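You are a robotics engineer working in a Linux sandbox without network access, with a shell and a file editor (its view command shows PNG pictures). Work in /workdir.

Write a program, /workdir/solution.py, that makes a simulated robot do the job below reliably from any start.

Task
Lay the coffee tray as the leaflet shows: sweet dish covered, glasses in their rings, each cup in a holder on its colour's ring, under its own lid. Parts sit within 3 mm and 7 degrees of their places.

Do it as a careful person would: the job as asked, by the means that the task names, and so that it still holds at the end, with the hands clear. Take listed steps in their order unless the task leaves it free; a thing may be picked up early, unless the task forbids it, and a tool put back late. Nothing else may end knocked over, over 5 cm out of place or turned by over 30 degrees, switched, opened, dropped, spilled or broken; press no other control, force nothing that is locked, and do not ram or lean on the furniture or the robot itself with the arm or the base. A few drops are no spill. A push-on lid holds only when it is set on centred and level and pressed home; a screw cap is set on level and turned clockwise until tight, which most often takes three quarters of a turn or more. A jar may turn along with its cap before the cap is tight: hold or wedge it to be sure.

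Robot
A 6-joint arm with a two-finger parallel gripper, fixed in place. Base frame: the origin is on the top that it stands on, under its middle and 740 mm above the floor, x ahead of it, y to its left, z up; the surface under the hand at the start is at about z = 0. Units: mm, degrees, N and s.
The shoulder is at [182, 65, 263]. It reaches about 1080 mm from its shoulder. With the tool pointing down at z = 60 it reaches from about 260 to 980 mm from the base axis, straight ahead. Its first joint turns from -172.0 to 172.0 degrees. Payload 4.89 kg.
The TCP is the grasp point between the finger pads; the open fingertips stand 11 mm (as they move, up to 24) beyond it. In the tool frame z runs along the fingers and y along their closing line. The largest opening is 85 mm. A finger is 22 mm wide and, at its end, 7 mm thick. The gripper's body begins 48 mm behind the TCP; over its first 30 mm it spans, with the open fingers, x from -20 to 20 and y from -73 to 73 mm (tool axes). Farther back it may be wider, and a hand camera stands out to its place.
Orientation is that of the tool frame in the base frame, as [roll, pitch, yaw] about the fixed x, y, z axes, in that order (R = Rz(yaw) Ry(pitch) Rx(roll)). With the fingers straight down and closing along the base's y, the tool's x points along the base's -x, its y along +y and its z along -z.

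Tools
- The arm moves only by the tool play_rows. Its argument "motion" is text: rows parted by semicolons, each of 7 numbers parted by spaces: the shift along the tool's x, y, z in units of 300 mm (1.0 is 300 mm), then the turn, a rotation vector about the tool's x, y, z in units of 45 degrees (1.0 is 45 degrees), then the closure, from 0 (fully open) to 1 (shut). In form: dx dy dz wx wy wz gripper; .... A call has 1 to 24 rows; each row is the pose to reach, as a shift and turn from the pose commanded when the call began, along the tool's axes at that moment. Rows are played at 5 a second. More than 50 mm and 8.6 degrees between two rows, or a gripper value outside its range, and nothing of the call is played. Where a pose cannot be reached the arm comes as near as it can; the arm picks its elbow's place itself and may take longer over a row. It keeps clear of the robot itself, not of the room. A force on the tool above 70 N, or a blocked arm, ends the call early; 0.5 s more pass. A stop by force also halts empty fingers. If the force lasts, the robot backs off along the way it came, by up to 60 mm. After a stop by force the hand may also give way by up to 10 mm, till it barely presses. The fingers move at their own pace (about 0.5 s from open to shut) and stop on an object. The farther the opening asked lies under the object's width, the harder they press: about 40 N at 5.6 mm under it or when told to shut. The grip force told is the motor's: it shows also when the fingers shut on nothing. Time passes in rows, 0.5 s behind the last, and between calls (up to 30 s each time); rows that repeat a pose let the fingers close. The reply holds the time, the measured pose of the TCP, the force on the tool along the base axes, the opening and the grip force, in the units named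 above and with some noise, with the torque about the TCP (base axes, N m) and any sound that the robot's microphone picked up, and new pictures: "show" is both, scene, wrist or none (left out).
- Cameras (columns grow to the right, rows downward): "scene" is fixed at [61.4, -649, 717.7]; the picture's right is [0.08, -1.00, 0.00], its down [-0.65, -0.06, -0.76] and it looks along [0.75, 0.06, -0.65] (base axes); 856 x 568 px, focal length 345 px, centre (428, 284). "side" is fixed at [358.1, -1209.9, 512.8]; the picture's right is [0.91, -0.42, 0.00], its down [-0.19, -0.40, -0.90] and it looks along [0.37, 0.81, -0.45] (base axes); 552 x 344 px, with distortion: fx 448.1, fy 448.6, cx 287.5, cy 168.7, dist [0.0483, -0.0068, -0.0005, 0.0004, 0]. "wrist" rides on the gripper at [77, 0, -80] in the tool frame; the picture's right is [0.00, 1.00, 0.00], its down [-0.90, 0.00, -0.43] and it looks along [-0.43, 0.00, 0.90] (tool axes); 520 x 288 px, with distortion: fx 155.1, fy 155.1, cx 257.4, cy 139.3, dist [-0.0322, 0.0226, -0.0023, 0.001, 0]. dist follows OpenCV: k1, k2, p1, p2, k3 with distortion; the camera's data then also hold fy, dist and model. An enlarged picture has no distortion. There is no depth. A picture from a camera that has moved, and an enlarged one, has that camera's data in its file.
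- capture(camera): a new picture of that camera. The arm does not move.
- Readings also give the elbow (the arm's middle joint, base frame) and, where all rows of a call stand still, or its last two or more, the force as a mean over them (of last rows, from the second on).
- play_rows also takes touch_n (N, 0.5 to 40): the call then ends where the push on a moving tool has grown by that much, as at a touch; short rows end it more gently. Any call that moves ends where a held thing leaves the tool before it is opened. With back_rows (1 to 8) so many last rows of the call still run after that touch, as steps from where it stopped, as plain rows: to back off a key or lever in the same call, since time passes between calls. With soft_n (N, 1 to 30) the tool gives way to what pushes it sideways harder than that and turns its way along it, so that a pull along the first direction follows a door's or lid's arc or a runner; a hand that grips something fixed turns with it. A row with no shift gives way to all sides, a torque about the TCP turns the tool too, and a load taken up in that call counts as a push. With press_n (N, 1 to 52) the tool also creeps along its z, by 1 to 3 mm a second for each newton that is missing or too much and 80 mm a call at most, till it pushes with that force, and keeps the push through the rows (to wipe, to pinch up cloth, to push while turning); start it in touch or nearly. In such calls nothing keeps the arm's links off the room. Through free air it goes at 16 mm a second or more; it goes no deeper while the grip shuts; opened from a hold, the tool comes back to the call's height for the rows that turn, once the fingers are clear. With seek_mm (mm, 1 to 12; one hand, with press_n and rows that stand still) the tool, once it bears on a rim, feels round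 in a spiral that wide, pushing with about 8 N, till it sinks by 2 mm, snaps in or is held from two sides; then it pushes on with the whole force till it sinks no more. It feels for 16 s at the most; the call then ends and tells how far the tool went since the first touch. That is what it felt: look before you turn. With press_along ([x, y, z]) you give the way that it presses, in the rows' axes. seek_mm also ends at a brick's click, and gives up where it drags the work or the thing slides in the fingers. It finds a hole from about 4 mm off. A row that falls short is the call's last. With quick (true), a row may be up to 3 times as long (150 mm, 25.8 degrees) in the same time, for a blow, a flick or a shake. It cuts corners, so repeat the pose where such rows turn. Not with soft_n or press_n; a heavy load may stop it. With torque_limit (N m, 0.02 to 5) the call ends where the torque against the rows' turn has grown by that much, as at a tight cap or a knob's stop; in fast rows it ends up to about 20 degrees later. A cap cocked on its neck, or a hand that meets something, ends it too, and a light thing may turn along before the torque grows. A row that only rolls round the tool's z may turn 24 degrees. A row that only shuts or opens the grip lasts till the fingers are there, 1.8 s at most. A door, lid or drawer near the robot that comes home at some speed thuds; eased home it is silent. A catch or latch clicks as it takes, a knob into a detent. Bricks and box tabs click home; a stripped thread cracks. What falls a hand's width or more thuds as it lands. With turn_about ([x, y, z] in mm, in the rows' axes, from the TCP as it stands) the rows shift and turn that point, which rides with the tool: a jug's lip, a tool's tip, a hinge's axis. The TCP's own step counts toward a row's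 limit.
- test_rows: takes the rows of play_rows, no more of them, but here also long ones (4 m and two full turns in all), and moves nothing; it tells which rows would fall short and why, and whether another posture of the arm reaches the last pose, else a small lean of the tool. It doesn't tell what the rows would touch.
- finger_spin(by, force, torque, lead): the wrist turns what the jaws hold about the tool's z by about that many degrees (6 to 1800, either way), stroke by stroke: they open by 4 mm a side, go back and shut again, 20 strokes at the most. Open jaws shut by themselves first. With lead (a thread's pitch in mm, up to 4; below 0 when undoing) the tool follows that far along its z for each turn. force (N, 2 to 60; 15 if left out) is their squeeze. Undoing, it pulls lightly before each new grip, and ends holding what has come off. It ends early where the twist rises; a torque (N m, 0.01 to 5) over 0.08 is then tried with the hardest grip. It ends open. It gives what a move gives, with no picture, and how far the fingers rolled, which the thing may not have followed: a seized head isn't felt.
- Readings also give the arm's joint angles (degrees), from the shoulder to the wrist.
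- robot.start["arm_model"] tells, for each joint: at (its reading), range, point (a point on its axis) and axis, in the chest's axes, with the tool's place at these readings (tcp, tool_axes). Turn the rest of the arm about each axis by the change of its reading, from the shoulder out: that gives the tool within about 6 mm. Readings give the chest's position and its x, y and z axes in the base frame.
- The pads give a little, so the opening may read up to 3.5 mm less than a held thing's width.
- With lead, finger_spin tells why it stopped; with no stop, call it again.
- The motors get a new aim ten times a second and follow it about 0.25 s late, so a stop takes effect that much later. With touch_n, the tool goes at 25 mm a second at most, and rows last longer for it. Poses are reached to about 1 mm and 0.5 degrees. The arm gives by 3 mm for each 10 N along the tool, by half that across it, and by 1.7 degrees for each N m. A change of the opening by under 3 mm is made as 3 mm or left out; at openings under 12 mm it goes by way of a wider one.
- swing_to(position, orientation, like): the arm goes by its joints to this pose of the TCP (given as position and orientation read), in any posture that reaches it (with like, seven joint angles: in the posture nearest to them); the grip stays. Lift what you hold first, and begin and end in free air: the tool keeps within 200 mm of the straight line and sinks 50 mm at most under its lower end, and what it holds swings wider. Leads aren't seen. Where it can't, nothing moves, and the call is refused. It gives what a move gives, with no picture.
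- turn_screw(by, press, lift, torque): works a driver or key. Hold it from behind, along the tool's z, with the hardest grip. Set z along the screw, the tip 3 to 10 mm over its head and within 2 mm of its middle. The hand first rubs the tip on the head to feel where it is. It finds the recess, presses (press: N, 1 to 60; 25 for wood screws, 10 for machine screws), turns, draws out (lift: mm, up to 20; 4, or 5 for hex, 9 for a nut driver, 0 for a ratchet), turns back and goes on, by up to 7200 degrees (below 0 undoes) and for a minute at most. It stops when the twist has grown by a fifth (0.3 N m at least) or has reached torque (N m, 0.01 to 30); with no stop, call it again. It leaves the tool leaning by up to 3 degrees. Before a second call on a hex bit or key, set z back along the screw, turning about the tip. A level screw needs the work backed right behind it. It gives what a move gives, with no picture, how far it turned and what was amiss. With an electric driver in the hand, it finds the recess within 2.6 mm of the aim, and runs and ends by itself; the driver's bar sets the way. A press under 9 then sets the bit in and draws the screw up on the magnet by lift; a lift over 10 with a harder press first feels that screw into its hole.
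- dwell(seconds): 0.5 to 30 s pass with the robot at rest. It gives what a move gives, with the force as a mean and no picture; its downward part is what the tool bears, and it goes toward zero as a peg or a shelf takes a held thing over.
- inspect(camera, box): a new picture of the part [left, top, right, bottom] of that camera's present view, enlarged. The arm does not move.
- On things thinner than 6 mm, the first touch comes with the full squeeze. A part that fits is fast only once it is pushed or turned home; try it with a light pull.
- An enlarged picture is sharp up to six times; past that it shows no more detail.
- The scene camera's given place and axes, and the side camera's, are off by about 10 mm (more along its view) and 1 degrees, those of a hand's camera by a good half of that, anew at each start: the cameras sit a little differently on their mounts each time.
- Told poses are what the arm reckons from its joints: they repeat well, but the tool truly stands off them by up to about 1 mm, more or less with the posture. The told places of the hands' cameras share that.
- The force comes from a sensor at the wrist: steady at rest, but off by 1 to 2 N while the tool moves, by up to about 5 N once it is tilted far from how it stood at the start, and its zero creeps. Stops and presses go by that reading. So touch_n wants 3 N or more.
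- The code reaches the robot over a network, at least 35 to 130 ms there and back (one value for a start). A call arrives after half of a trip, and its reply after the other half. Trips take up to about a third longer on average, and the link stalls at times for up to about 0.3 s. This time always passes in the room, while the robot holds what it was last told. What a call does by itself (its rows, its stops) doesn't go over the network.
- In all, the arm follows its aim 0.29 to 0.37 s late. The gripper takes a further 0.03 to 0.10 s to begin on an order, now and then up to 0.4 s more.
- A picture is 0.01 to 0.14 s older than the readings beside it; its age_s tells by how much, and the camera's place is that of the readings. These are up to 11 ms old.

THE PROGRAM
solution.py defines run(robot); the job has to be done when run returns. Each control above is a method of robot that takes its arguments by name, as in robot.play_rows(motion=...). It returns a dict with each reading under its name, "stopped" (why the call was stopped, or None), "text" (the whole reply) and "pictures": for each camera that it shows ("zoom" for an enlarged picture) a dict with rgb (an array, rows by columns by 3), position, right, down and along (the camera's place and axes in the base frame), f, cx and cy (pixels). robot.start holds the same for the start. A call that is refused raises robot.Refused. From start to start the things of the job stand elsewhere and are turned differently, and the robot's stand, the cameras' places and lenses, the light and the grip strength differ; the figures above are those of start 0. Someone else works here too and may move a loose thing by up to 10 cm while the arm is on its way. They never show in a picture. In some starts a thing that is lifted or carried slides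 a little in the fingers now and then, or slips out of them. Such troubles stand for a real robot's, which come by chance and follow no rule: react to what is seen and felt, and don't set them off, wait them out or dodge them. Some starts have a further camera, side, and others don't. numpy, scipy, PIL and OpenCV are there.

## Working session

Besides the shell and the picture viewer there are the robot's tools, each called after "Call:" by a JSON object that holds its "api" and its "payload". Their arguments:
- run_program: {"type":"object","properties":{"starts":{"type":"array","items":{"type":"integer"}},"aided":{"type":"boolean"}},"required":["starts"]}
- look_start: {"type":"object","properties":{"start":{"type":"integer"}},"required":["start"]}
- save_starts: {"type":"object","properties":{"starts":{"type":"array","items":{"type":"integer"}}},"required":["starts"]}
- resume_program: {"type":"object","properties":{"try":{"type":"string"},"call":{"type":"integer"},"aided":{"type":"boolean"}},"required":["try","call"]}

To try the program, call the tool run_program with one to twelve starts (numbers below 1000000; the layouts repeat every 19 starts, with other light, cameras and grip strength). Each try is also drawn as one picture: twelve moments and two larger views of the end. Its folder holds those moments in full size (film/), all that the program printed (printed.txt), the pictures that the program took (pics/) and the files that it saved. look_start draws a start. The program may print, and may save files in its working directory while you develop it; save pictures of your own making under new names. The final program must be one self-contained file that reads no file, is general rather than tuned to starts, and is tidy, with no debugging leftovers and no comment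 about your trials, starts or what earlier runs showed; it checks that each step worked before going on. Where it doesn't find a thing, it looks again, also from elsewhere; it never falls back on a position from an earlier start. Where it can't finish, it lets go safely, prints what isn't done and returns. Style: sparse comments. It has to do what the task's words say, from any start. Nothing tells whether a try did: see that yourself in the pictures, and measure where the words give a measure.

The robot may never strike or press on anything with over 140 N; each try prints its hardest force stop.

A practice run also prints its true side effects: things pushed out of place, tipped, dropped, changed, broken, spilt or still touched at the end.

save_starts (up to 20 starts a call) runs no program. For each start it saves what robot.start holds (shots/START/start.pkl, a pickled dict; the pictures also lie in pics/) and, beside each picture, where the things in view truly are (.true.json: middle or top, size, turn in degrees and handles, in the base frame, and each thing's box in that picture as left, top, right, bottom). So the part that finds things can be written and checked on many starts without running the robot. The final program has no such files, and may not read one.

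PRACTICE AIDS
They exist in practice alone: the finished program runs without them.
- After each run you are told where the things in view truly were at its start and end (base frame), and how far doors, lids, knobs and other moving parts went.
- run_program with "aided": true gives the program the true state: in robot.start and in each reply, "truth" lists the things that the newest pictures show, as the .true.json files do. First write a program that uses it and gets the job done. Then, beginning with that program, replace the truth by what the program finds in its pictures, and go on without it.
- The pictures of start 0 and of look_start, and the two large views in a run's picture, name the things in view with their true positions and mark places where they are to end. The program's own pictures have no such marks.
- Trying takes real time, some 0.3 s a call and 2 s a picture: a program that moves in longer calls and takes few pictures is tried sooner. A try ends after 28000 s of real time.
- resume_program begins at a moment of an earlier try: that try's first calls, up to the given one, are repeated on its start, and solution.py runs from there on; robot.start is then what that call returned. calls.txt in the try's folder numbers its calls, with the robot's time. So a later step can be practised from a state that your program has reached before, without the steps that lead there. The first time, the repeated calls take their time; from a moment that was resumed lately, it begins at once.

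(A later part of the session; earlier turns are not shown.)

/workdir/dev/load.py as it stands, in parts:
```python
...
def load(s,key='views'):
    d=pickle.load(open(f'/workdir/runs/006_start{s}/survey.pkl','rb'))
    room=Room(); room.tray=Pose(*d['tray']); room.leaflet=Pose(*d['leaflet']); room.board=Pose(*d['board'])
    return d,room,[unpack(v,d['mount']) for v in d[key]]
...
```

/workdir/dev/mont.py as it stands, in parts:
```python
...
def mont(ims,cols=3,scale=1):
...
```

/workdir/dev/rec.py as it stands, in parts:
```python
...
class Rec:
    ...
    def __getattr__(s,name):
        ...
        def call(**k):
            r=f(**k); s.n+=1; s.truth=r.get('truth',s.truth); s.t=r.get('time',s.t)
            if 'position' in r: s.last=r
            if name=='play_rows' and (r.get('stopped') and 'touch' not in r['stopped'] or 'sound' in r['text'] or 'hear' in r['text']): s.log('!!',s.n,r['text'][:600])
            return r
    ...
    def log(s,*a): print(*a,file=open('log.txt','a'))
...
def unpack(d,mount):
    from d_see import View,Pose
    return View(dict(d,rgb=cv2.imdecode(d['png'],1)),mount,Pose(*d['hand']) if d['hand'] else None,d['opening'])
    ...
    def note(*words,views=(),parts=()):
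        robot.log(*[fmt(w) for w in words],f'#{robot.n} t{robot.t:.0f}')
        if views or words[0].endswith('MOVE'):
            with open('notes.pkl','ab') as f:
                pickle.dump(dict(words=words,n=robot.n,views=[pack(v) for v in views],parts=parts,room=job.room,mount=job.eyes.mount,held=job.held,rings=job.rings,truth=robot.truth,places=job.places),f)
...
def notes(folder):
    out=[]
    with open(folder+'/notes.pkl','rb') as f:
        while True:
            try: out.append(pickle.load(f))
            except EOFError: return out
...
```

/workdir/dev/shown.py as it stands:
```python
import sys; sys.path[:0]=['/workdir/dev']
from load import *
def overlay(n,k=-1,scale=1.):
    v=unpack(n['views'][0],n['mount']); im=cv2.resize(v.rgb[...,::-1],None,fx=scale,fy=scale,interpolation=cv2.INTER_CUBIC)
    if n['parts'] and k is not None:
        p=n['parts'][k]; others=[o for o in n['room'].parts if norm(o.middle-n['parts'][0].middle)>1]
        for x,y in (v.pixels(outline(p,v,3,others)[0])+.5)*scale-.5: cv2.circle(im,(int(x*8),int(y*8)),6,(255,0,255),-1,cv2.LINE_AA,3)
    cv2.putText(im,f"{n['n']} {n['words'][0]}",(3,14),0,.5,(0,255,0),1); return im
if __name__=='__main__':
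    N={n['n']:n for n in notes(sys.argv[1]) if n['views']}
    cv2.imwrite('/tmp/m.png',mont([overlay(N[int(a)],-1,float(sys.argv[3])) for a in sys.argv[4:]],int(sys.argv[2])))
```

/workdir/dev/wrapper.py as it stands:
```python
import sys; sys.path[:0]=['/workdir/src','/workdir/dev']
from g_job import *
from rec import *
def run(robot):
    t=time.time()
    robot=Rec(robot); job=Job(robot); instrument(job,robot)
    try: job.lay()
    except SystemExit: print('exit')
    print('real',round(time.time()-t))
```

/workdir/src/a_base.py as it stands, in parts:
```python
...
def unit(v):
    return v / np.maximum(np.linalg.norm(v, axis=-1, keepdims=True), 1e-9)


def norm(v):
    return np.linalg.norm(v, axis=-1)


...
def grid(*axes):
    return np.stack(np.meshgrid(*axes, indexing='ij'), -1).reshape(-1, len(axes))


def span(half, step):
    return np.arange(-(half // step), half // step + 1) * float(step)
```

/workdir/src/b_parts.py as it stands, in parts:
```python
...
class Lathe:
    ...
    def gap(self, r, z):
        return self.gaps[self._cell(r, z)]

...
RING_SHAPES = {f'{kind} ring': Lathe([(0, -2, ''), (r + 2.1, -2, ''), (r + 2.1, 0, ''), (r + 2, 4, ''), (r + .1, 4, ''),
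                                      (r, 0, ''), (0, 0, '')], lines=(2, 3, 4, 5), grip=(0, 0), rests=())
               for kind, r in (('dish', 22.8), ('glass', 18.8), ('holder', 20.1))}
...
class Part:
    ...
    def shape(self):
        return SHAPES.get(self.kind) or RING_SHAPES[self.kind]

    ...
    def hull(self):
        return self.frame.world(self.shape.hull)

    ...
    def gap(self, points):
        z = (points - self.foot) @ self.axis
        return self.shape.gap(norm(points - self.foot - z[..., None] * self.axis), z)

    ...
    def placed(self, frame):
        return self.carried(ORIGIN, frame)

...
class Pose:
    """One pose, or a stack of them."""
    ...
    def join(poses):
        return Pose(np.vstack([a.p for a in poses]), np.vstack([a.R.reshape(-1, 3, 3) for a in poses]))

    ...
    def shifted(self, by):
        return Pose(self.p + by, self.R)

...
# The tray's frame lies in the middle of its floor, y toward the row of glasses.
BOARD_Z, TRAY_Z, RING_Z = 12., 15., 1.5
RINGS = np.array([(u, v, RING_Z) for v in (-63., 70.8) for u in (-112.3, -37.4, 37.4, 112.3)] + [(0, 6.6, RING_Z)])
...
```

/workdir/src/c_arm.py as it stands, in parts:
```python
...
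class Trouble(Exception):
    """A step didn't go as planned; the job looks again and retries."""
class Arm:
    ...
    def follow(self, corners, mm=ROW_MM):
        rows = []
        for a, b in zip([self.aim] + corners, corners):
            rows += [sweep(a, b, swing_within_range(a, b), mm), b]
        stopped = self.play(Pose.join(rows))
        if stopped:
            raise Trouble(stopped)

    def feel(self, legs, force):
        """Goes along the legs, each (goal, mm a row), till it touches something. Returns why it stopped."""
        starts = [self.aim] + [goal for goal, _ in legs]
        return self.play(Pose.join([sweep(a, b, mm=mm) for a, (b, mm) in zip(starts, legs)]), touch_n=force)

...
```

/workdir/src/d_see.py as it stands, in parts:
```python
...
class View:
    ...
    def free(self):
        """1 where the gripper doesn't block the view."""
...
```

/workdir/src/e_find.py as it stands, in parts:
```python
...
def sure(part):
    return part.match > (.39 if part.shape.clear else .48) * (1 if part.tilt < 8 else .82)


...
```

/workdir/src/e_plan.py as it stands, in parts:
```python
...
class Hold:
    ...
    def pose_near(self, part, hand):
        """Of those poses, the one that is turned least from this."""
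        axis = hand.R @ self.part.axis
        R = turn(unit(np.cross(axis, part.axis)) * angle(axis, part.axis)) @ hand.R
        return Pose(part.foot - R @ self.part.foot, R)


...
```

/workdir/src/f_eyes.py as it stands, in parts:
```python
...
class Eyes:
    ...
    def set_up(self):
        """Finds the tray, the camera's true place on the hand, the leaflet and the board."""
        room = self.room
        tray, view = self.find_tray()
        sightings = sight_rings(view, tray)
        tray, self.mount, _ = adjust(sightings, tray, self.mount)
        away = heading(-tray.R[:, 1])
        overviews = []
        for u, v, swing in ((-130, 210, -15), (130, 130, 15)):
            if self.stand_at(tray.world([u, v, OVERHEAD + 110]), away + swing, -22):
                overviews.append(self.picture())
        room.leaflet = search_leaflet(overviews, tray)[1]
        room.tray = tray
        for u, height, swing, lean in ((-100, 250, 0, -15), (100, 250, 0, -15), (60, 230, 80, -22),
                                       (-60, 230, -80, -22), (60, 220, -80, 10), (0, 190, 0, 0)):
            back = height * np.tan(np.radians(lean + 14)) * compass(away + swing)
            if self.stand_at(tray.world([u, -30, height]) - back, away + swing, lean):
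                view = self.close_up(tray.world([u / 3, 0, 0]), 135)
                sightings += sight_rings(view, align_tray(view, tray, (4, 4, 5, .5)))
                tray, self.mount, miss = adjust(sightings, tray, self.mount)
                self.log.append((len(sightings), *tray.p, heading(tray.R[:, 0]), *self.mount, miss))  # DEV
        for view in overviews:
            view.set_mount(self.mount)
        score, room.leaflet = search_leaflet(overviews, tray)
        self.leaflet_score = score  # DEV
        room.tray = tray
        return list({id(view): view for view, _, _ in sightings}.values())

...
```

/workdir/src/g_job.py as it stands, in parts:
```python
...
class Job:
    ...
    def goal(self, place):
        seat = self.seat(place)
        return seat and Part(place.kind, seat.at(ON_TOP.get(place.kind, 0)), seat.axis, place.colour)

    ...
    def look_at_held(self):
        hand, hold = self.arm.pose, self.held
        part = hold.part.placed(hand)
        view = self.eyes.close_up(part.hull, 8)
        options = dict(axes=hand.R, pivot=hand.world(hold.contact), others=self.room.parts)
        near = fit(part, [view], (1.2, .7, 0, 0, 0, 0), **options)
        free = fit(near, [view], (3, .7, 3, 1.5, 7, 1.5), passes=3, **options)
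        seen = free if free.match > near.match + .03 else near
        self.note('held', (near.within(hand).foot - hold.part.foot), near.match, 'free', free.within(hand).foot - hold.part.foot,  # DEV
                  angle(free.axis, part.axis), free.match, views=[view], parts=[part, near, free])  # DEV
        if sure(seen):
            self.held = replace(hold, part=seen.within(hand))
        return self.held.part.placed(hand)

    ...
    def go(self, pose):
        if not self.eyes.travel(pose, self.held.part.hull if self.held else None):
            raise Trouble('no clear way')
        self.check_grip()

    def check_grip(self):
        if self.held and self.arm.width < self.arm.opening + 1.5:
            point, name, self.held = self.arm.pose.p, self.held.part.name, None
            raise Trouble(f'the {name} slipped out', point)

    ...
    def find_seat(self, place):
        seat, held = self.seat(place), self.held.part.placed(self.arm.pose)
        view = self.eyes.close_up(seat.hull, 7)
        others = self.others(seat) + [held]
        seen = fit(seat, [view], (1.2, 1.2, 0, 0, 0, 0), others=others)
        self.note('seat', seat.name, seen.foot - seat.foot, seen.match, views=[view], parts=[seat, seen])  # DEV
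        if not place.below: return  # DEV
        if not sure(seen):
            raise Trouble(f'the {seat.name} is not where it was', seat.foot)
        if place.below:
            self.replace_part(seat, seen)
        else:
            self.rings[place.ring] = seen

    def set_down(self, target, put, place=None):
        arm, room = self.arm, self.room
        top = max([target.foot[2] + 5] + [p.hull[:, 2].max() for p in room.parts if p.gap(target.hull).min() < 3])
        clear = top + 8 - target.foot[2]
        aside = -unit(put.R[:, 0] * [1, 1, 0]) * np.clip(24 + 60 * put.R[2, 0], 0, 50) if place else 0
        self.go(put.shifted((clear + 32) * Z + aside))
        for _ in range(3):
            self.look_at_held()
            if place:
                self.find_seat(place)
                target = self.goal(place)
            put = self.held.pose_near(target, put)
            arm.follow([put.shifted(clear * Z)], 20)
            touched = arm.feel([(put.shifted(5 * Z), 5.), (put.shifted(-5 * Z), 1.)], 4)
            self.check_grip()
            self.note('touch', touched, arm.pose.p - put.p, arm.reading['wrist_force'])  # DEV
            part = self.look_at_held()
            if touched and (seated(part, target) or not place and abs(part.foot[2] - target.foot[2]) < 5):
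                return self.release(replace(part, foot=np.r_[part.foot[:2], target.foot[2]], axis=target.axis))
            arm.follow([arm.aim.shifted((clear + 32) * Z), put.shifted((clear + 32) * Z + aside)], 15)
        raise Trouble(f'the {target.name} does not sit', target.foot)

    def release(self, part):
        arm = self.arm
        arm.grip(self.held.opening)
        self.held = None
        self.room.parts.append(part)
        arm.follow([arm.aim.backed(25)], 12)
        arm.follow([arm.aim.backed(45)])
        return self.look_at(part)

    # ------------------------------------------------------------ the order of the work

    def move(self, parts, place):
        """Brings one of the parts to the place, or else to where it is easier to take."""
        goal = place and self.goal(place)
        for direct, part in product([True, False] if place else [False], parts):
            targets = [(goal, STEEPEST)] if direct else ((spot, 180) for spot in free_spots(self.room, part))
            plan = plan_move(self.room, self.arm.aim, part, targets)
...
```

```bash
cd /workdir; cat runs/010_start0/log.txt; ls runs/009_start0; cat runs/009_start0/log.txt | cut -c1-250; cat dev/load.py dev/mont.py
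```

```text
!! 83 time: 113.8
position: [633.4, -399.0, 55.8]
orientation: [-179.9, -0.2, -160.1]
wrist_force: [0.1, 0.3, 0.6]
ft_torque: [-0.08, -0.02, -0.02]
grip_width: 55.9
grip_force: 31.3
joint angles: [-45.8, 44.7, 0.0, 88.2, 132.9, 90.2, -65.7]
elbow: [273.1, -210.0, 564.9]
joints allow a turn about the tool's z of: [240.0, -110.0]
chest position: [0.1, -0.0, 262.9]
chest axes: [[1.0, 0.0, 0.0], [0.0, 1.0, 0.0], [0.0, 0.0, 1.0]]
stopped in row 14: the force on the tool changed by as much as was asked; the commanded pose now lies on the row's line, as far along as the tool got
!! 85 time: 119.2
position: [633.4, -398.6, 55.8]
orientation: [-179.9, -0.2, -160.1]
wrist_force: [0.6, 0.2, 0.3]
ft_torque: [-0.06, 0.03, -0.01]
grip_width: 55.9
grip_force: 30.6
joint angles: [-45.8, 44.7, 0.0, 88.3, 133.0, 90.2, -65.7]
elbow: [273.0, -209.0, 564.9]
joints allow a turn about the tool's z of: [240.0, -110.0]
chest position: [0.1, -0.0, 262.9]
chest axes: [[1.0, 0.0, 0.0], [0.0, 1.0, 0.0], [0.0, 0.0, 1.0]]
stopped in row 14: the force on the tool changed by as much as was asked; the commanded pose now lies on the row's line, as far along as the tool got
!! 88 time: 125.6
position: [683.5, -345.7, 60.0]
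orientation: [-179.4, 0.1, -160.1]
wrist_force: [0.4, 0.0, 0.3]
ft_torque: [0.02, 0.08, 0.0]
grip_width: 55.9
grip_force: 30.9
joint angles: [-39.7, 45.6, 0.0, 85.7, 131.9, 90.2, -59.6]
elbow: [298.0, -189.0, 560.0]
joints allow a turn about the tool's z of: [230.0, -110.0]
chest position: [0.1, -0.0, 262.9]
chest axes: [[1.0, 0.0, 0.0], [0.0, 1.0, 0.0], [0.0, 0.0, 1.0]]
stopped in row 6: the force on the tool changed by as much as was asked; the commanded pose now lies on the row's line, as far along as the tool got
!! 90 time: 128.8
position: [685.1, -344.9, 59.8]
orientation: [180.0, -0.3, -160.1]
wrist_force: [0.0, -0.4, 0.1]
ft_torque: [0.08, 0.04, -0.01]
grip_width: 55.9
grip_force: 31.0
joint angles: [-39.6, 46.0, 0.0, 84.8, 130.6, 90.3, -59.5]
elbow: [300.0, -188.9, 557.9]
joints allow a turn about the tool's z of: [230.0, -110.0]
chest position: [0.1, -0.0, 262.9]
chest axes: [[1.0, 0.0, 0.0], [0.0, 1.0, 0.0], [0.0, 0.0, 1.0]]
stopped in row 5: the force on the tool changed by as much as was asked; the commanded pose now lies on the row's line, as far along as the tool got
!! 92 time: 132.9
position: [687.0, -345.8, 56.0]
orientation: [180.0, -0.2, -160.1]
wrist_force: [0.2, 0.3, 0.5]
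ft_torque: [-0.1, -0.08, 0.0]
grip_width: 55.9
grip_force: 30.7
joint angles: [-39.6, 46.5, 0.0, 84.6, 131.0, 90.2, -59.5]
elbow: [301.9, -190.9, 555.8]
joints allow a turn about the tool's z of: [230.0, -110.0]
chest position: [0.1, -0.0, 262.9]
chest axes: [[1.0, 0.0, 0.0], [0.0, 1.0, 0.0], [0.0, 0.0, 1.0]]
stopped in row 9: the force on the tool changed by as much as was asked; the commanded pose now lies on the row's line, as far along as the tool got
!! 94 time: 137.0
position: [686.9, -344.9, 55.7]
orientation: [-179.5, -0.3, -160.2]
wrist_force: [1.0, -0.1, 0.5]
ft_torque: [-0.01, -0.02, 0.0]
grip_width: 55.9
grip_force: 30.5
joint angles: [-39.4, 46.4, 0.0, 84.9, 131.5, 90.5, -59.3]
elbow: [302.1, -190.0, 556.1]
joints allow a turn about the tool's z of: [230.0, -110.0]
chest position: [0.1, -0.0, 262.9]
chest axes: [[1.0, 0.0, 0.0], [0.0, 1.0, 0.0], [0.0, 0.0, 1.0]]
stopped in row 9: the force on the tool changed by as much as was asked; the commanded pose now lies on the row's line, as far along as the tool got
!! 96 time: 141.3
position: [686.7, -345.9, 56.0]
orientation: [180.0, -0.3, -159.7]
wrist_force: [1.0, 0.2, 0.2]
ft_torque: [-0.06, 0.08, -0.01]
grip_width: 55.9
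grip_force: 31.2
joint angles: [-39.6, 46.5, 0.0, 84.6, 131.0, 90.2, -59.9]
elbow: [302.0, -191.0, 556.0]
joints allow a turn about the tool's z of: [230.0, -110.0]
chest position: [0.1, -0.0, 262.9]
chest axes: [[1.0, 0.0, 0.0], [0.0, 1.0, 0.0], [0.0, 0.0, 1.0]]
stopped in row 10: the force on the tool changed by as much as was asked; the commanded pose now lies on the row's line, as far along as the tool got
!! 98 time: 145.4
position: [687.4, -345.8, 55.9]
orientation: [-179.8, 0.2, -160.2]
wrist_force: [-0.1, 0.4, 0.6]
ft_torque: [-0.07, 0.01, -0.02]
grip_width: 55.9
grip_force: 31.1
joint angles: [-39.6, 46.4, 0.0, 84.8, 131.5, 90.0, -59.5]
elbow: [302.1, -190.9, 556.1]
joints allow a turn about the tool's z of: [230.0, -110.0]
chest position: [0.1, -0.0, 262.9]
chest axes: [[1.0, 0.0, 0.0], [0.0, 1.0, 0.0], [0.0, 0.0, 1.0]]
stopped in row 9: the force on the tool changed by as much as was asked; the commanded pose now lies on the row's line, as far along as the tool got
!! 100 time: 149.4
position: [688.0, -344.7, 55.8]
orientation: [-179.5, -0.4, -160.2]
wrist_force: [0.1, 0.1, 1.1]
ft_torque: [-0.05, 0.06, 0.02]
grip_width: 55.9
grip_force: 30.8
joint angles: [-39.3, 46.5, 0.0, 84.7, 131.4, 90.6, -59.2]
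elbow: [303.0, -189.8, 556.0]
joints allow a turn about the tool's z of: [230.0, -110.0]
chest position: [0.1, -0.0, 262.9]
chest axes: [[1.0, 0.0, 0.0], [0.0, 1.0, 0.0], [0.0, 0.0, 1.0]]
stopped in row 8: the force on the tool changed by as much as was asked; the commanded pose now lies on the row's line, as far along as the tool got
!! 102 time: 153.3
position: [688.7, -345.5, 57.0]
orientation: [-179.9, -0.2, -160.1]
wrist_force: [0.2, 0.4, -0.9]
ft_torque: [-0.08, 0.03, -0.01]
grip_width: 55.9
grip_force: 30.5
joint angles: [-39.5, 46.5, 0.0, 84.2, 130.7, 90.2, -59.3]
elbow: [302.8, -191.0, 555.0]
joints allow a turn about the tool's z of: [230.0, -110.0]
chest position: [0.1, -0.0, 262.9]
chest axes: [[1.0, 0.0, 0.0], [0.0, 1.0, 0.0], [0.0, 0.0, 1.0]]
stopped in row 8: the force on the tool changed by as much as was asked; the commanded pose now lies on the row's line, as far along as the tool got
!! 104 time: 156.5
position: [690.3, -345.3, 59.8]
orientation: [-179.9, -0.2, -160.1]
wrist_force: [0.0, 0.2, 0.6]
ft_torque: [-0.03, 0.0, -0.02]
grip_width: 55.9
grip_force: 30.3
joint angles: [-39.4, 46.4, 0.0, 84.0, 130.4, 90.2, -59.2]
elbow: [302.0, -190.1, 556.0]
joints allow a turn about the tool's z of: [230.0, -110.0]
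chest position: [0.1, -0.0, 262.9]
chest axes: [[1.0, 0.0, 0.0], [0.0, 1.0, 0.0], [0.0, 0.0, 1.0]]
stopped in row 5: the force on the tool changed by as much as was asked; the commanded pose now lies on the row's line, as far along as the tool got
!! 106 time: 159.7
position: [690.5, -345.5, 59.7]
orientation: [-179.9, -0.2, -160.2]
wrist_force: [-0.5, 0.2, 0.3]
ft_torque: [-0.06, -0.1, -0.02]
grip_width: 55.9
grip_force: 30.7
joint angles: [-39.4, 46.4, 0.0, 84.0, 130.4, 90.2, -59.2]
elbow: [302.1, -190.0, 556.1]
joints allow a turn about the tool's z of: [230.0, -110.0]
chest position: [0.1, -0.0, 262.9]
chest axes: [[1.0, 0.0, 0.0], [0.0, 1.0, 0.0], [0.0, 0.0, 1.0]]
stopped in row 5: the force on the tool changed by as much as was asked; the commanded pose now lies on the row's line, as far along as the tool got
!! 108 time: 163.7
position: [687.8, -346.6, 55.8]
orientation: [-179.9, -0.2, -160.1]
wrist_force: [0.6, 0.9, 0.3]
ft_torque: [-0.04, -0.01, -0.01]
grip_width: 55.9
grip_force: 30.8
joint angles: [-39.6, 46.6, 0.0, 84.4, 131.0, 90.2, -59.5]
elbow: [302.0, -191.0, 555.0]
joints allow a turn about the tool's z of: [230.0, -110.0]
chest position: [0.1, -0.0, 262.9]
chest axes: [[1.0, 0.0, 0.0], [0.0, 1.0, 0.0], [0.0, 0.0, 1.0]]
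stopped in row 9: the force on the tool changed by as much as was asked; the commanded pose now lies on the row's line, as far along as the tool got
!! 110 time: 167.9
position: [687.5, -346.9, 55.9]
orientation: [-179.6, -0.3, -160.2]
wrist_force: [-0.2, 1.1, 1.0]
ft_torque: [0.0, -0.09, -0.01]
grip_width: 55.9
grip_force: 31.0
joint angles: [-39.5, 46.5, 0.0, 84.6, 131.3, 90.5, -59.4]
elbow: [302.0, -191.0, 555.0]
joints allow a turn about the tool's z of: [230.0, -110.0]
chest position: [0.1, -0.0, 262.9]
chest axes: [[1.0, 0.0, 0.0], [0.0, 1.0, 0.0], [0.0, 0.0, 1.0]]
stopped in row 9: the force on the tool changed by as much as was asked; the commanded pose now lies on the row's line, as far along as the tool got
!! 112 time: 172.1
position: [687.5, -347.0, 55.8]
orientation: [-179.9, -0.2, -159.7]
wrist_force: [0.4, 0.2, 0.6]
ft_torque: [-0.04, 0.02, -0.02]
grip_width: 55.9
grip_force: 31.0
joint angles: [-39.6, 46.6, 0.0, 84.4, 131.0, 90.2, -60.0]
elbow: [301.9, -192.0, 554.8]
joints allow a turn about the tool's z of: [230.0, -110.0]
chest position: [0.1, -0.0, 262.9]
chest axes: [[1.0, 0.0, 0.0], [0.0, 1.0, 0.0], [0.0, 0.0, 1.0]]
stopped in row 9: the force on the tool changed by as much as was asked; the commanded pose now lies on the row's line, as far along as the tool got
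!! 114 time: 176.2
position: [687.6, -346.2, 55.8]
orientation: [-179.9, -0.2, -160.2]
wrist_force: [0.0, 0.3, 0.3]
ft_torque: [-0.08, -0.03, -0.02]
grip_width: 55.9
grip_force: 30.7
joint angles: [-39.6, 46.5, 0.0, 84.5, 131.1, 90.2, -59.4]
elbow: [301.8, -190.8, 554.9]
joints allow a turn about the tool's z of: [230.0, -110.0]
chest position: [0.1, -0.0, 262.9]
chest axes: [[1.0, 0.0, 0.0], [0.0, 1.0, 0.0], [0.0, 0.0, 1.0]]
stopped in row 9: the force on the tool changed by as much as was asked; the commanded pose now lies on the row's line, as far along as the tool got
!! 116 time: 180.5
position: [687.3, -345.4, 55.8]
orientation: [-179.9, -0.2, -160.2]
wrist_force: [0.1, 0.2, 0.7]
ft_torque: [-0.11, -0.01, -0.02]
grip_width: 55.9
grip_force: 31.4
joint angles: [-39.5, 46.5, 0.0, 84.6, 131.1, 90.3, -59.4]
elbow: [301.8, -191.0, 556.1]
joints allow a turn about the tool's z of: [230.0, -110.0]
chest position: [0.1, -0.0, 262.9]
chest axes: [[1.0, 0.0, 0.0], [0.0, 1.0, 0.0], [0.0, 0.0, 1.0]]
stopped in row 9: the force on the tool changed by as much as was asked; the commanded pose now lies on the row's line, as far along as the tool got
!! 118 time: 183.9
position: [688.2, -343.4, 59.9]
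orientation: [-179.4, -0.3, -160.2]
wrist_force: [0.0, 0.5, 0.1]
ft_torque: [-0.05, 0.03, -0.01]
grip_width: 55.9
grip_force: 30.9
joint angles: [-39.3, 46.1, 0.0, 84.8, 131.2, 90.6, -59.1]
elbow: [301.0, -188.0, 558.0]
joints allow a turn about the tool's z of: [230.0, -110.0]
chest position: [0.1, -0.0, 262.9]
chest axes: [[1.0, 0.0, 0.0], [0.0, 1.0, 0.0], [0.0, 0.0, 1.0]]
stopped in row 5: the force on the tool changed by as much as was asked; the commanded pose now lies on the row's line, as far along as the tool got
!! 120 time: 187.9
position: [687.3, -345.1, 55.9]
orientation: [-179.8, -0.2, -160.1]
wrist_force: [0.3, -1.0, -0.1]
ft_torque: [-0.09, -0.04, 0.01]
grip_width: 55.9
grip_force: 31.8
joint angles: [-39.5, 46.5, 0.0, 84.6, 131.1, 90.3, -59.4]
elbow: [301.9, -191.0, 555.9]
joints allow a turn about the tool's z of: [230.0, -110.0]
chest position: [0.1, -0.0, 262.9]
chest axes: [[1.0, 0.0, 0.0], [0.0, 1.0, 0.0], [0.0, 0.0, 1.0]]
stopped in row 9: the force on the tool changed by as much as was asked; the commanded pose now lies on the row's line, as far along as the tool got
!! 122 time: 191.2
position: [687.5, -342.5, 59.6]
orientation: [-179.9, -0.2, -160.2]
wrist_force: [-0.1, -0.1, 0.1]
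ft_torque: [0.0, -0.03, -0.01]
grip_width: 55.9
grip_force: 30.4
joint angles: [-39.4, 46.0, 0.0, 84.8, 130.8, 90.2, -59.2]
elbow: [301.0, -189.0, 558.1]
joints allow a turn about the tool's z of: [230.0, -110.0]
chest position: [0.1, -0.0, 262.9]
chest axes: [[1.0, 0.0, 0.0], [0.0, 1.0, 0.0], [0.0, 0.0, 1.0]]
stopped in row 5: the force on the tool changed by as much as was asked; the commanded pose now lies on the row's line, as far along as the tool got
calls.txt
film
film.png
printed.txt
solution.py
import sys; sys.path[:0]=['/workdir/src','/workdir/dev']
from g_job import *; from rec import *; from mont import mont
np.set_printoptions(suppress=True,precision=2,linewidth=200)
STARTS=[0,1,4,7,8,9,11,14,15,16]
def load(s,key='views'):
    d=pickle.load(open(f'/workdir/runs/006_start{s}/survey.pkl','rb'))
    room=Room(); room.tray=Pose(*d['tray']); room.leaflet=Pose(*d['leaflet']); room.board=Pose(*d['board'])
    return d,room,[unpack(v,d['mount']) for v in d[key]]
def kind_of(n):
    return 'holder' if 'holder' in n else 'lid' if 'lid' in n else 'cup' if 'porcelain' in n else 'glass' if 'glass' in n else None
def truth_at(d,p,key='truth'):
    T=[t for t in d[key] if kind_of(t['name'])]
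    t=min(T,key=lambda t:norm(np.array(t['centre'])[:2]-p[:2])); return t,np.array(t['centre'])-p
def draw(view,parts,col=(0,255,0),step=1.5):
    im=view.rgb[...,::-1].copy()
    for p in parts:
        pts=outline(p,view,step)[0]
        for x,y in view.pixels(pts): cv2.circle(im,(int(round(x*4)),int(round(y*4))),2,col,-1,cv2.LINE_AA,2)
    return im
import sys,cv2,numpy as np
def mont(ims,cols=3,scale=1):
    ims=[cv2.resize(i,None,fx=scale,fy=scale,interpolation=cv2.INTER_CUBIC) if scale!=1 else i for i in ims]
    h=max(i.shape[0] for i in ims);w=max(i.shape[1] for i in ims)
    rows=-(-len(ims)//cols)
    o=np.zeros((rows*h,cols*w,3),np.uint8)
    for k,i in enumerate(ims):
        if i.ndim==2: i=cv2.cvtColor(i,cv2.COLOR_GRAY2BGR)
        o[k//cols*h:k//cols*h+i.shape[0],k%cols*w:k%cols*w+i.shape[1]]=i
    return o
if __name__=='__main__':
    cv2.imwrite(sys.argv[1],mont([cv2.imread(f) for f in sys.argv[4:]],int(sys.argv[2]),float(sys.argv[3])))cat: runs/009_start0/log.txt: No such file or directory
```

View /workdir/start0/pics/000_scene.png

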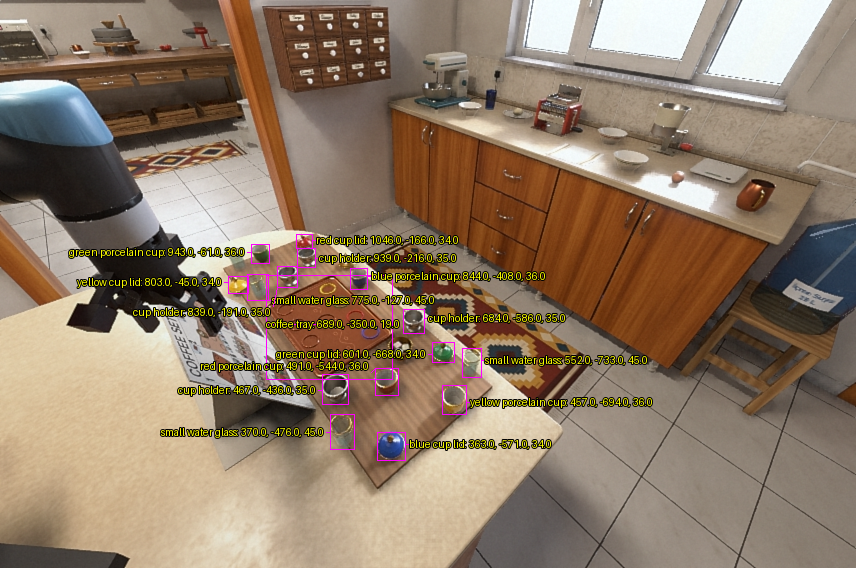

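```bash
cd /workdir; python - <<'E'
import re
def sub(f,a,b,n=1):
    s=open(f).read(); assert a in s,(f,a); open(f,'w').write(s.replace(a,b,n))
sub('src/b_parts.py','12., 15., 1.5','12., 16., .5')
sub('src/f_eyes.py',"""        self.leaflet_score = score  # DEV
        room.tray = tray
""","""        self.leaflet_score = score  # DEV
        room.tray = Pose(np.r_[tray.p[:2], TRAY_Z], tray.R)
""")
sub('src/g_job.py',"        if not place.below: return  # DEV\n","")
sub('src/e_find.py',"""    return part.match > (.39 if part.shape.clear else .48) * (1 if part.tilt < 8 else .82)""",
"""    faint = part.shape.clear or part.kind in RING_SHAPES
    return part.match > (.39 if faint else .48) * (1 if part.tilt < 8 else .82)""")
sub('src/g_job.py',"seen = free if free.match > near.match + .03 else near","seen = free if free.match > near.match + .09 else near")
s=open('src/g_job.py').read()
a=s.index("    def set_down"); b=s.index("    def release")
s=s[:a]+'''    def set_down(self, target, put, place=None):
        arm, room = self.arm, self.room
        top = max([target.foot[2] + 5] + [p.hull[:, 2].max() for p in room.parts if p.gap(target.hull).min() < 3])
        clear = top + 8 - target.foot[2]
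        aside = -unit(put.R[:, 0] * [1, 1, 0]) * np.clip(24 + 60 * put.R[2, 0], 0, 50) if place else 0
        self.go(put.shifted((clear + 32) * Z + aside))
        for _ in range(3):
            self.look_at_held()
            if place:
                self.find_seat(place)
                target = self.goal(place)
            put = self.held.pose_near(target, put)
            arm.follow([put.shifted(clear * Z)], 20)
            if self.feel_for_seat(target, put, 1.8 if place else 5):
                part = self.look_at_held()
                return self.release(replace(part, foot=np.r_[part.foot[:2], target.foot[2]], axis=target.axis))
            arm.follow([arm.aim.shifted((clear + 32) * Z), put.shifted((clear + 32) * Z + aside)], 15)
        raise Trouble(f'the {target.name} does not sit', target.foot)

    def feel_for_seat(self, target, put, tolerance):
        """Lowers the part till it stands at its seat's height; each touch on the rim rules some places out."""
        arm = self.arm
        offsets = grid(span(4, .25), span(4, .25), [0])
        odds, offset = np.exp(-.5 * norm(offsets / .9) ** 2), np.zeros(3)
        for _ in range(6):
            aim = put.shifted(offset)
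            touched = arm.feel([(aim.shifted(5.5 * Z), 5.), (aim.shifted(-5 * Z), 1.)], 4)
            self.check_grip()
            miss = self.held.part.placed(arm.pose).foot - target.foot
            self.note('touch', bool(touched), miss, arm.reading['wrist_force'])  # DEV
            if not touched or miss[2] < tolerance:
                return touched and miss[2] > -5
            odds *= np.where(norm((offsets - miss)[:, :2]) < 1.1, .08, 1)
            offset = offsets[np.argmax(np.exp(-cdist(offsets, offsets, 'sqeuclidean')) @ odds)]
            arm.follow([arm.aim.shifted(3 * Z), put.shifted(offset + max(miss[2] + 3, 6) * Z)])
        return False

'''+s[b:]
open('src/g_job.py','w').write(s)
sub('dev/rec.py',"""if name=='play_rows' and (r.get('stopped') and 'touch' not in r['stopped'] or 'sound' in r['text'] or 'hear' in r['text']): s.log('!!',s.n,r['text'][:600])""",
"""if name=='play_rows':
                extra=[l for l in r['text'].split('\\n') if not l.startswith(('time','position','orientation','wrist_force','ft_torque','grip_','joint','elbow','chest','truth')) and 'as much as was asked' not in l and l.strip()]
                if extra: s.log('!!',s.n,' | '.join(extra)[:300],r['position'],r['wrist_force'],r['grip_width'])""")
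E
cp dev/wrapper.py solution.py; ls runs | tail -3
```

```text
008_start0
009_start0
010_start0
```

Call:
{"api": "run_program", "payload": {"starts": [0], "aided": true}}

```text
start 0: the program ran to its end; ended at 707 s after 696 calls; force stops 0; side effects: none; picture: runs/011_start0/film.png
truly, at the start (base frame, mm): coffee tray middle [689.0, -350.0, 19.0], turned 45.0 degrees; cup holder middle [467.0, -436.0, 35.0], turned 45.0 degrees; blue porcelain cup middle [844.0, -408.0, 36.0], turned 137.0 degrees; blue cup lid middle [363.0, -571.0, 34.0], turned -123.0 degrees; small water glass middle [552.0, -733.0, 45.0], turned 156.0 degrees; cup holder middle [939.0, -216.0, 35.0], turned -86.0 degrees; red porcelain cup middle [491.0, -544.0, 36.0], turned -166.0 degrees; red cup lid middle [1046.0, -166.0, 34.0], turned -26.0 degrees; small water glass middle [370.0, -476.0, 45.0], turned -161.0 degrees; cup holder middle [684.0, -586.0, 35.0], turned -103.0 degrees; green porcelain cup middle [943.0, -61.0, 36.0], turned 81.0 degrees; green cup lid middle [601.0, -668.0, 34.0], turned -139.0 degrees; small water glass middle [775.0, -127.0, 45.0], turned 45.0 degrees; cup holder middle [839.0, -191.0, 35.0], turned 45.0 degrees; yellow porcelain cup middle [457.0, -694.0, 36.0], turned 4.0 degrees; yellow cup lid middle [803.0, -45.0, 34.0], turned -78.0 degrees
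truly, at the end (base frame, mm): coffee tray middle [689.0, -350.0, 19.0], turned 45.0 degrees; cup holder middle [467.0, -436.0, 35.0], turned 45.0 degrees; blue porcelain cup middle [844.0, -408.0, 36.0], turned 137.0 degrees; blue cup lid middle [363.0, -571.0, 34.0], turned -123.0 degrees; small water glass middle [552.0, -733.0, 45.0], turned 156.0 degrees; cup holder middle [939.0, -216.0, 35.0], turned -86.0 degrees; red porcelain cup middle [491.0, -544.0, 36.0], turned -166.0 degrees; red cup lid middle [1046.0, -166.0, 34.0], turned -26.0 degrees; small water glass middle [370.0, -476.0, 45.0], turned -161.0 degrees; cup holder middle [684.0, -586.0, 35.0], turned -103.0 degrees; green porcelain cup middle [943.0, -61.0, 36.0], turned 81.0 degrees; green cup lid middle [601.0, -668.0, 34.0], turned -139.0 degrees; small water glass middle [775.0, -127.0, 45.0], turned 45.0 degrees; cup holder middle [839.0, -191.0, 35.0], turned 45.0 degrees; yellow porcelain cup middle [457.0, -694.0, 36.0], turned 4.0 degrees; yellow cup lid middle [803.0, -45.0, 34.0], turned -78.0 degrees
the cover has moved
the cover is not where it was
no dish is to be seen
no dish is to be seen
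no dish is to be seen
no dish is to be seen
no dish is to be seen
no dish is to be seen
no dish is to be seen
no dish is to be seen
no dish is to be seen
no dish is to be seen
real 668
```

```bash
cd /workdir; cat runs/011_start0/log.txt | cut -c1-250 | head -60
```

```text
stock 18 {} #70 t71

MOVE dish [594.7 -562.3 12.0] 0.00 lean 0.00 cost 0.00 True #70 t71
look dish [0.2 -0.2 0.0] 0.00 0.67 #72 t92
look dish [0.1 -0.1 0.0] 0.00 0.63 #75 t95
!! 78 mean force: [0.04, 1.0, 1.71] [594.7, -562.7, 52.3] [-0.1, 1.3, 2.3] 55.9
grip 58.80 55.90 31.00 [-0.1 1.3 2.3] #78 t100
held [-1.0 0.2 -0.0] 0.51 free [0.5 0.1 -1.3] 0.60 0.58 #81 t104
seat dish ring [0.3 -0.6 0.0] 0.56 #82 t104
touch True [0.7 0.3 -0.2] [0.8 0.5 0.6] #84 t109
held [0.3 -0.6 -0.0] 0.51 free [3.0 -0.3 -2.1] 1.63 0.56 #85 t109
!! 86 mean force: [-0.09, 0.28, -0.04] [685.0, -346.6, 56.2] [-0.2, 0.2, -0.1] 73.7
look dish [-0.4 0.2 0.0] 0.00 0.65 #89 t114

MOVE cover [947.8 -342.1 12.0] 0.00 lean 14.00 cost 2.00 True #89 t114
look cover [3.2 -0.8 -3.5] 1.70 0.59 #91 t116
!! 92 mean force: [-1.27, 0.65, -0.82] [922.8, -337.9, 148.8] [-1.4, 0.7, -0.7] 38.8

MOVE cover [951.1 -343.0 8.5] 1.70 lean 14.00 cost 2.00 True #93 t119
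look cover [0.3 -0.1 0.0] 1.70 0.59 #95 t121
look cover [0.8 -0.1 0.0] 1.70 0.57 #98 t124
!! 101 mean force: [-0.58, -0.14, -0.27] [945.9, -342.2, 62.9] [-0.5, -0.2, 0.0] 13.7
grip 14.56 13.70 26.50 [-0.5 -0.2 0.0] #101 t128
held [-0.6 0.3 -0.0] 0.48 free [-0.4 0.1 2.1] 2.52 0.49 #104 t133
seat dish [0.0 -0.4 0.0] 0.65 #105 t133
touch True [-0.3 -0.4 1.9] [-0.1 -0.2 0.5] #107 t137
touch True [0.8 1.3 1.7] [-0.4 0.0 -1.1] #109 t141
held [1.7 -0.0 0.0] 0.46 free [3.7 -0.2 -1.3] 1.99 0.51 #110 t141
!! 111 mean force: [-0.64, 0.52, -1.23] [682.4, -344.5, 101.4] [-0.6, 0.7, -1.2] 28.5
look cover [0.4 -0.9 0.0] 0.00 0.40 #114 t146
!! 115 mean force: [-0.45, 0.29, -1.05] [666.1, -338.8, 169.4] [-0.4, 0.2, -1.0] 38.4
stock 17 {('dish', ''): 1} #126 t156
stock 17 {('dish', ''): 1} #176 t202
!! 177 mean force: [0.91, -0.18, 0.15] [854.3, -2.7, 212.2] [0.9, -0.2, 0.2] 48.3
stock 17 {('dish', ''): 1} #228 t258
!! 229 mean force: [0.73, -0.02, 0.41] [854.2, -3.2, 212.2] [0.6, -0.2, 0.8] 58.5
stock 17 {('dish', ''): 1} #280 t311
!! 281 mean force: [0.47, 0.42, 0.38] [853.2, -3.5, 214.7] [0.6, 0.3, 0.3] 68.4
stock 17 {('dish', ''): 1} #332 t360
!! 333 mean force: [0.8, -0.07, 0.49] [852.9, -3.2, 214.2] [0.8, -0.2, 0.6] 78.3
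stock 17 {('dish', ''): 1} #384 t410
!! 385 mean force: [0.6, -0.19, 0.33] [853.5, -2.9, 214.1] [0.7, -0.3, 0.4] 85.1
stock 17 {('dish', ''): 1} #436 t460
!! 437 mean force: [0.85, -0.18, 0.12] [853.3, -2.8, 213.9] [0.9, -0.2, 0.3] 85.1
stock 17 {('dish', ''): 1} #488 t509
!! 489 mean force: [1.08, 0.16, 0.11] [853.6, -2.8, 214.3] [1.1, 0.2, 0.3] 85.1
stock 17 {('dish', ''): 1} #540 t558
!! 541 mean force: [0.7, 0.81, 0.5] [853.7, -2.7, 214.3] [0.7, 0.7, 0.5] 85.1
stock 17 {('dish', ''): 1} #592 t609
!! 593 mean force: [1.24, -0.06, 0.22] [853.6, -2.8, 214.1] [1.1, -0.2, 0.3] 85.1
stock 17 {('dish', ''): 1} #644 t658
!! 645 mean force: [1.1, -0.01, 0.34] [853.7, -2.3, 213.7] [1.2, 0.1, 0.4] 85.1
stock 17 {('dish', ''): 1} #696 t706
```

```bash
cd /workdir; python dev/shown.py runs/011_start0 3 1 81 85 89 91 95 98 104 110 114; python -c "
import cv2; print(cv2.imread('/tmp/m.png').shape)"
```

```text
(867, 1560, 3)
```

View /tmp/m.png

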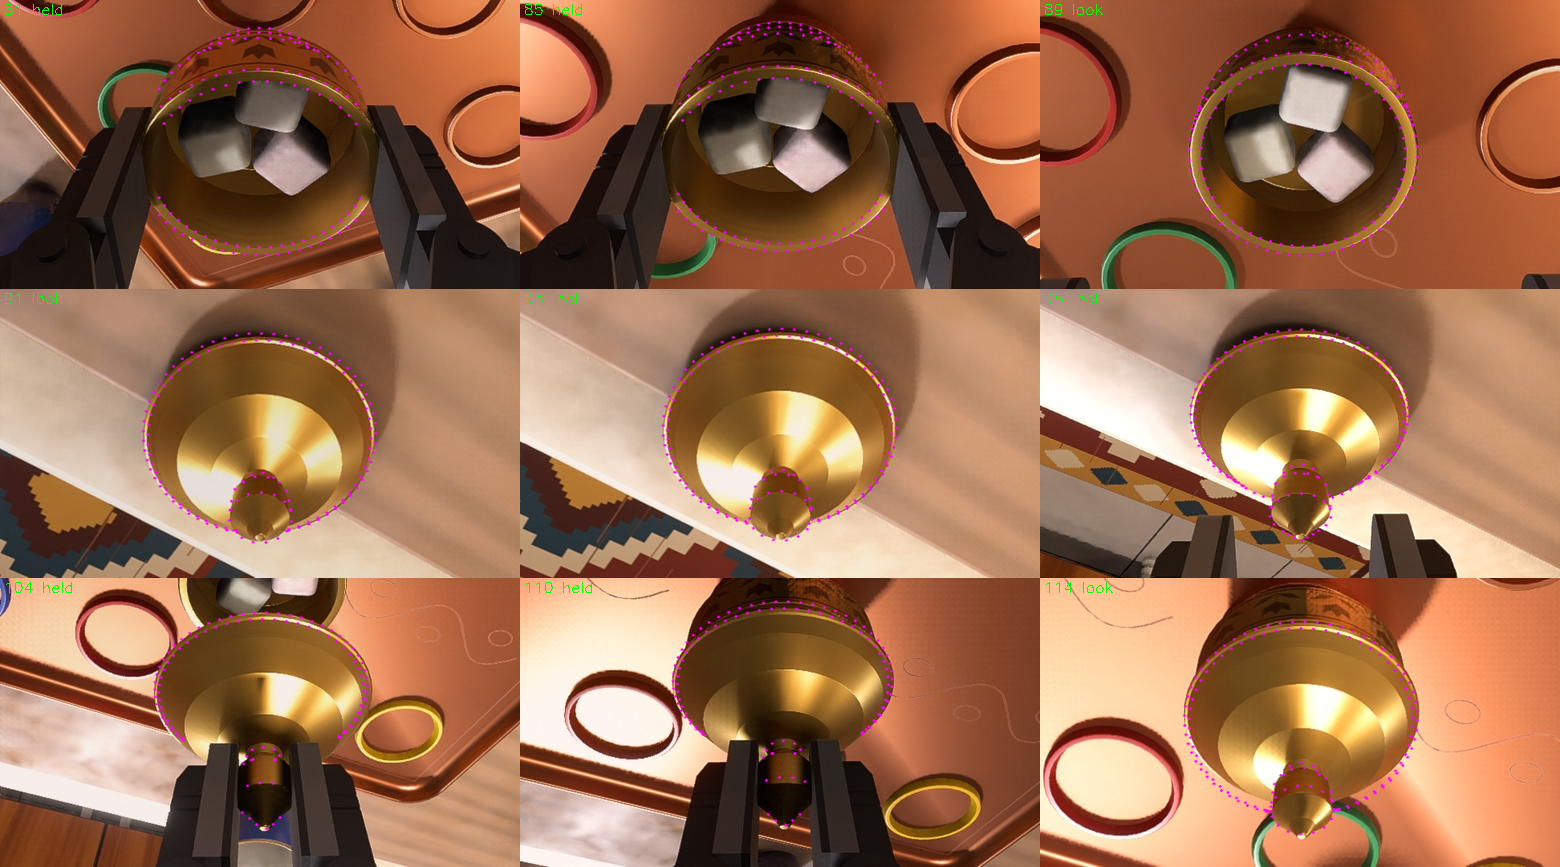

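```bash
cd /workdir; cat dev/cover.py | head -30; python - <<'E'
import sys; sys.path[:0]=['/workdir/dev']
from load import *
import glob,json
seen={}
for n in notes('runs/011_start0'):
    for t in n['truth'] or []:
        if t['name'] not in seen or 'dish' in t['name']: seen[t['name']]=t
        if 'dish' in t['name'] and n['n']<116: print(n['n'],{k:v for k,v in t.items() if k!='box'})
for k,v in seen.items(): print({k:x for k,x in v.items() if k!='box'})
E
```

```text
import sys; sys.path[:0]=['/workdir/src','/workdir/dev']
from g_job import *; from rec import *; from mont import mont
ims=[]
for f in sys.argv[1:]:
    d=pickle.load(open(f,'rb')); tray=Pose(*d['tray'])
    views=[unpack(v,d['mount']) for v in d['views']]
    pts=plane(tray,(560,320),2,45)
    cnt=0; acc=0; w=0
    for v in views:
        px=v.pixels(pts); s=sample(v.free,px)>.9
        dist=norm(pts-v.eye); s&=(v.f/dist>.85)
        cnt=cnt+s; ww=s*(300/dist)**12
        acc=acc+sample(v.rgb,px)*ww[...,None]; w=w+ww
    ims+= [(acc/np.maximum(w,1e-9)[...,None]).astype(np.uint8)[::-1,:,::-1], cv2.applyColorMap(np.minimum(cnt*50,255).astype(np.uint8),cv2.COLORMAP_JET)[::-1]]
    print([tuple(tray.local(v.eye).round()) for v in views[::4]])
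cv2.imwrite('/tmp/m.png',mont(ims,2,1.5))
{'name': 'coffee tray', 'centre': [689.0, -350.0, 19.0], 'size': [320.0, 220.0, 13.0], 'yaw': 45.0, 'tilt': 0, 'foot_top_z': [12.0, 25.0]}
{'name': 'cup holder', 'centre': [467.0, -436.0, 35.0], 'size': [55.0, 55.0, 45.0], 'yaw': 45.0, 'tilt': 0, 'foot_top_z': [12.0, 57.0]}
{'name': 'blue porcelain cup', 'centre': [844.0, -408.0, 36.0], 'size': [51.0, 51.0, 48.0], 'yaw': 137.0, 'tilt': 0, 'foot_top_z': [12.0, 60.0]}
{'name': 'blue cup lid', 'centre': [363.0, -571.0, 34.0], 'size': [54.0, 54.0, 43.0], 'yaw': -123.0, 'tilt': 0, 'foot_top_z': [12.0, 55.0]}
{'name': 'small water glass', 'centre': [552.0, -733.0, 45.0], 'size': [41.0, 39.0, 66.0], 'yaw': 156.0, 'tilt': 0, 'foot_top_z': [12.0, 78.0]}
{'name': 'red porcelain cup', 'centre': [491.0, -544.0, 36.0], 'size': [51.0, 51.0, 48.0], 'yaw': -166.0, 'tilt': 0, 'foot_top_z': [12.0, 60.0]}
{'name': 'red cup lid', 'centre': [1046.0, -166.0, 34.0], 'size': [54.0, 54.0, 43.0], 'yaw': -26.0, 'tilt': 0, 'foot_top_z': [12.0, 55.0]}
{'name': 'green porcelain cup', 'centre': [943.0, -61.0, 36.0], 'size': [51.0, 51.0, 48.0], 'yaw': 81.0, 'tilt': 0, 'foot_top_z': [12.0, 60.0]}
{'name': 'green cup lid', 'centre': [601.0, -668.0, 34.0], 'size': [54.0, 54.0, 43.0], 'yaw': -139.0, 'tilt': 0, 'foot_top_z': [12.0, 55.0]}
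{'name': 'yellow porcelain cup', 'centre': [457.0, -694.0, 36.0], 'size': [51.0, 51.0, 48.0], 'yaw': 4.0, 'tilt': 0, 'foot_top_z': [12.0, 60.0]}
{'name': 'yellow cup lid', 'centre': [803.0, -45.0, 34.0], 'size': [54.0, 54.0, 43.0], 'yaw': -78.0, 'tilt': 0, 'foot_top_z': [12.0, 55.0]}
```

```bash
cd /workdir; python - <<'E'
import glob,json,collections
S=collections.defaultdict(collections.Counter)
for f in glob.glob('shots/*/**/*.true.json',recursive=True)+glob.glob('runs/*/pics/*.true.json'):
    d=json.load(open(f)); 
    T=d if isinstance(d,list) else d.get('things',d)
    for t in T:
        if t.get('tilt',0)<2: S[t['name']][tuple(t['size'])]+=1
for k,v in S.items(): print(k,v.most_common(3))
E
python - <<'E'
import sys; sys.path[:0]=['/workdir/dev']
from load import *
N={n['n']:n for n in notes('/workdir/runs/011_start0') if n['views']}
ims=[cv2.resize(unpack(N[k]['views'][0],N[k]['mount']).rgb[:,110:410,::-1],None,fx=2.6,fy=2.6,interpolation=cv2.INTER_CUBIC) for k in (98,114)]
cv2.imwrite('/tmp/m.png',mont(ims,2))
E
```

```text
coffee tray [((320.0, 220.0, 13.0), 57)]
cup holder [((55.0, 55.0, 45.0), 225)]
blue porcelain cup [((51.0, 51.0, 48.0), 51)]
blue cup lid [((54.0, 54.0, 43.0), 57)]
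small water glass [((41.0, 39.0, 66.0), 159)]
red porcelain cup [((51.0, 51.0, 48.0), 54)]
red cup lid [((54.0, 54.0, 43.0), 57)]
green porcelain cup [((51.0, 51.0, 48.0), 57)]
green cup lid [((54.0, 54.0, 43.0), 54)]
yellow porcelain cup [((51.0, 51.0, 48.0), 54)]
yellow cup lid [((54.0, 54.0, 43.0), 51)]
```

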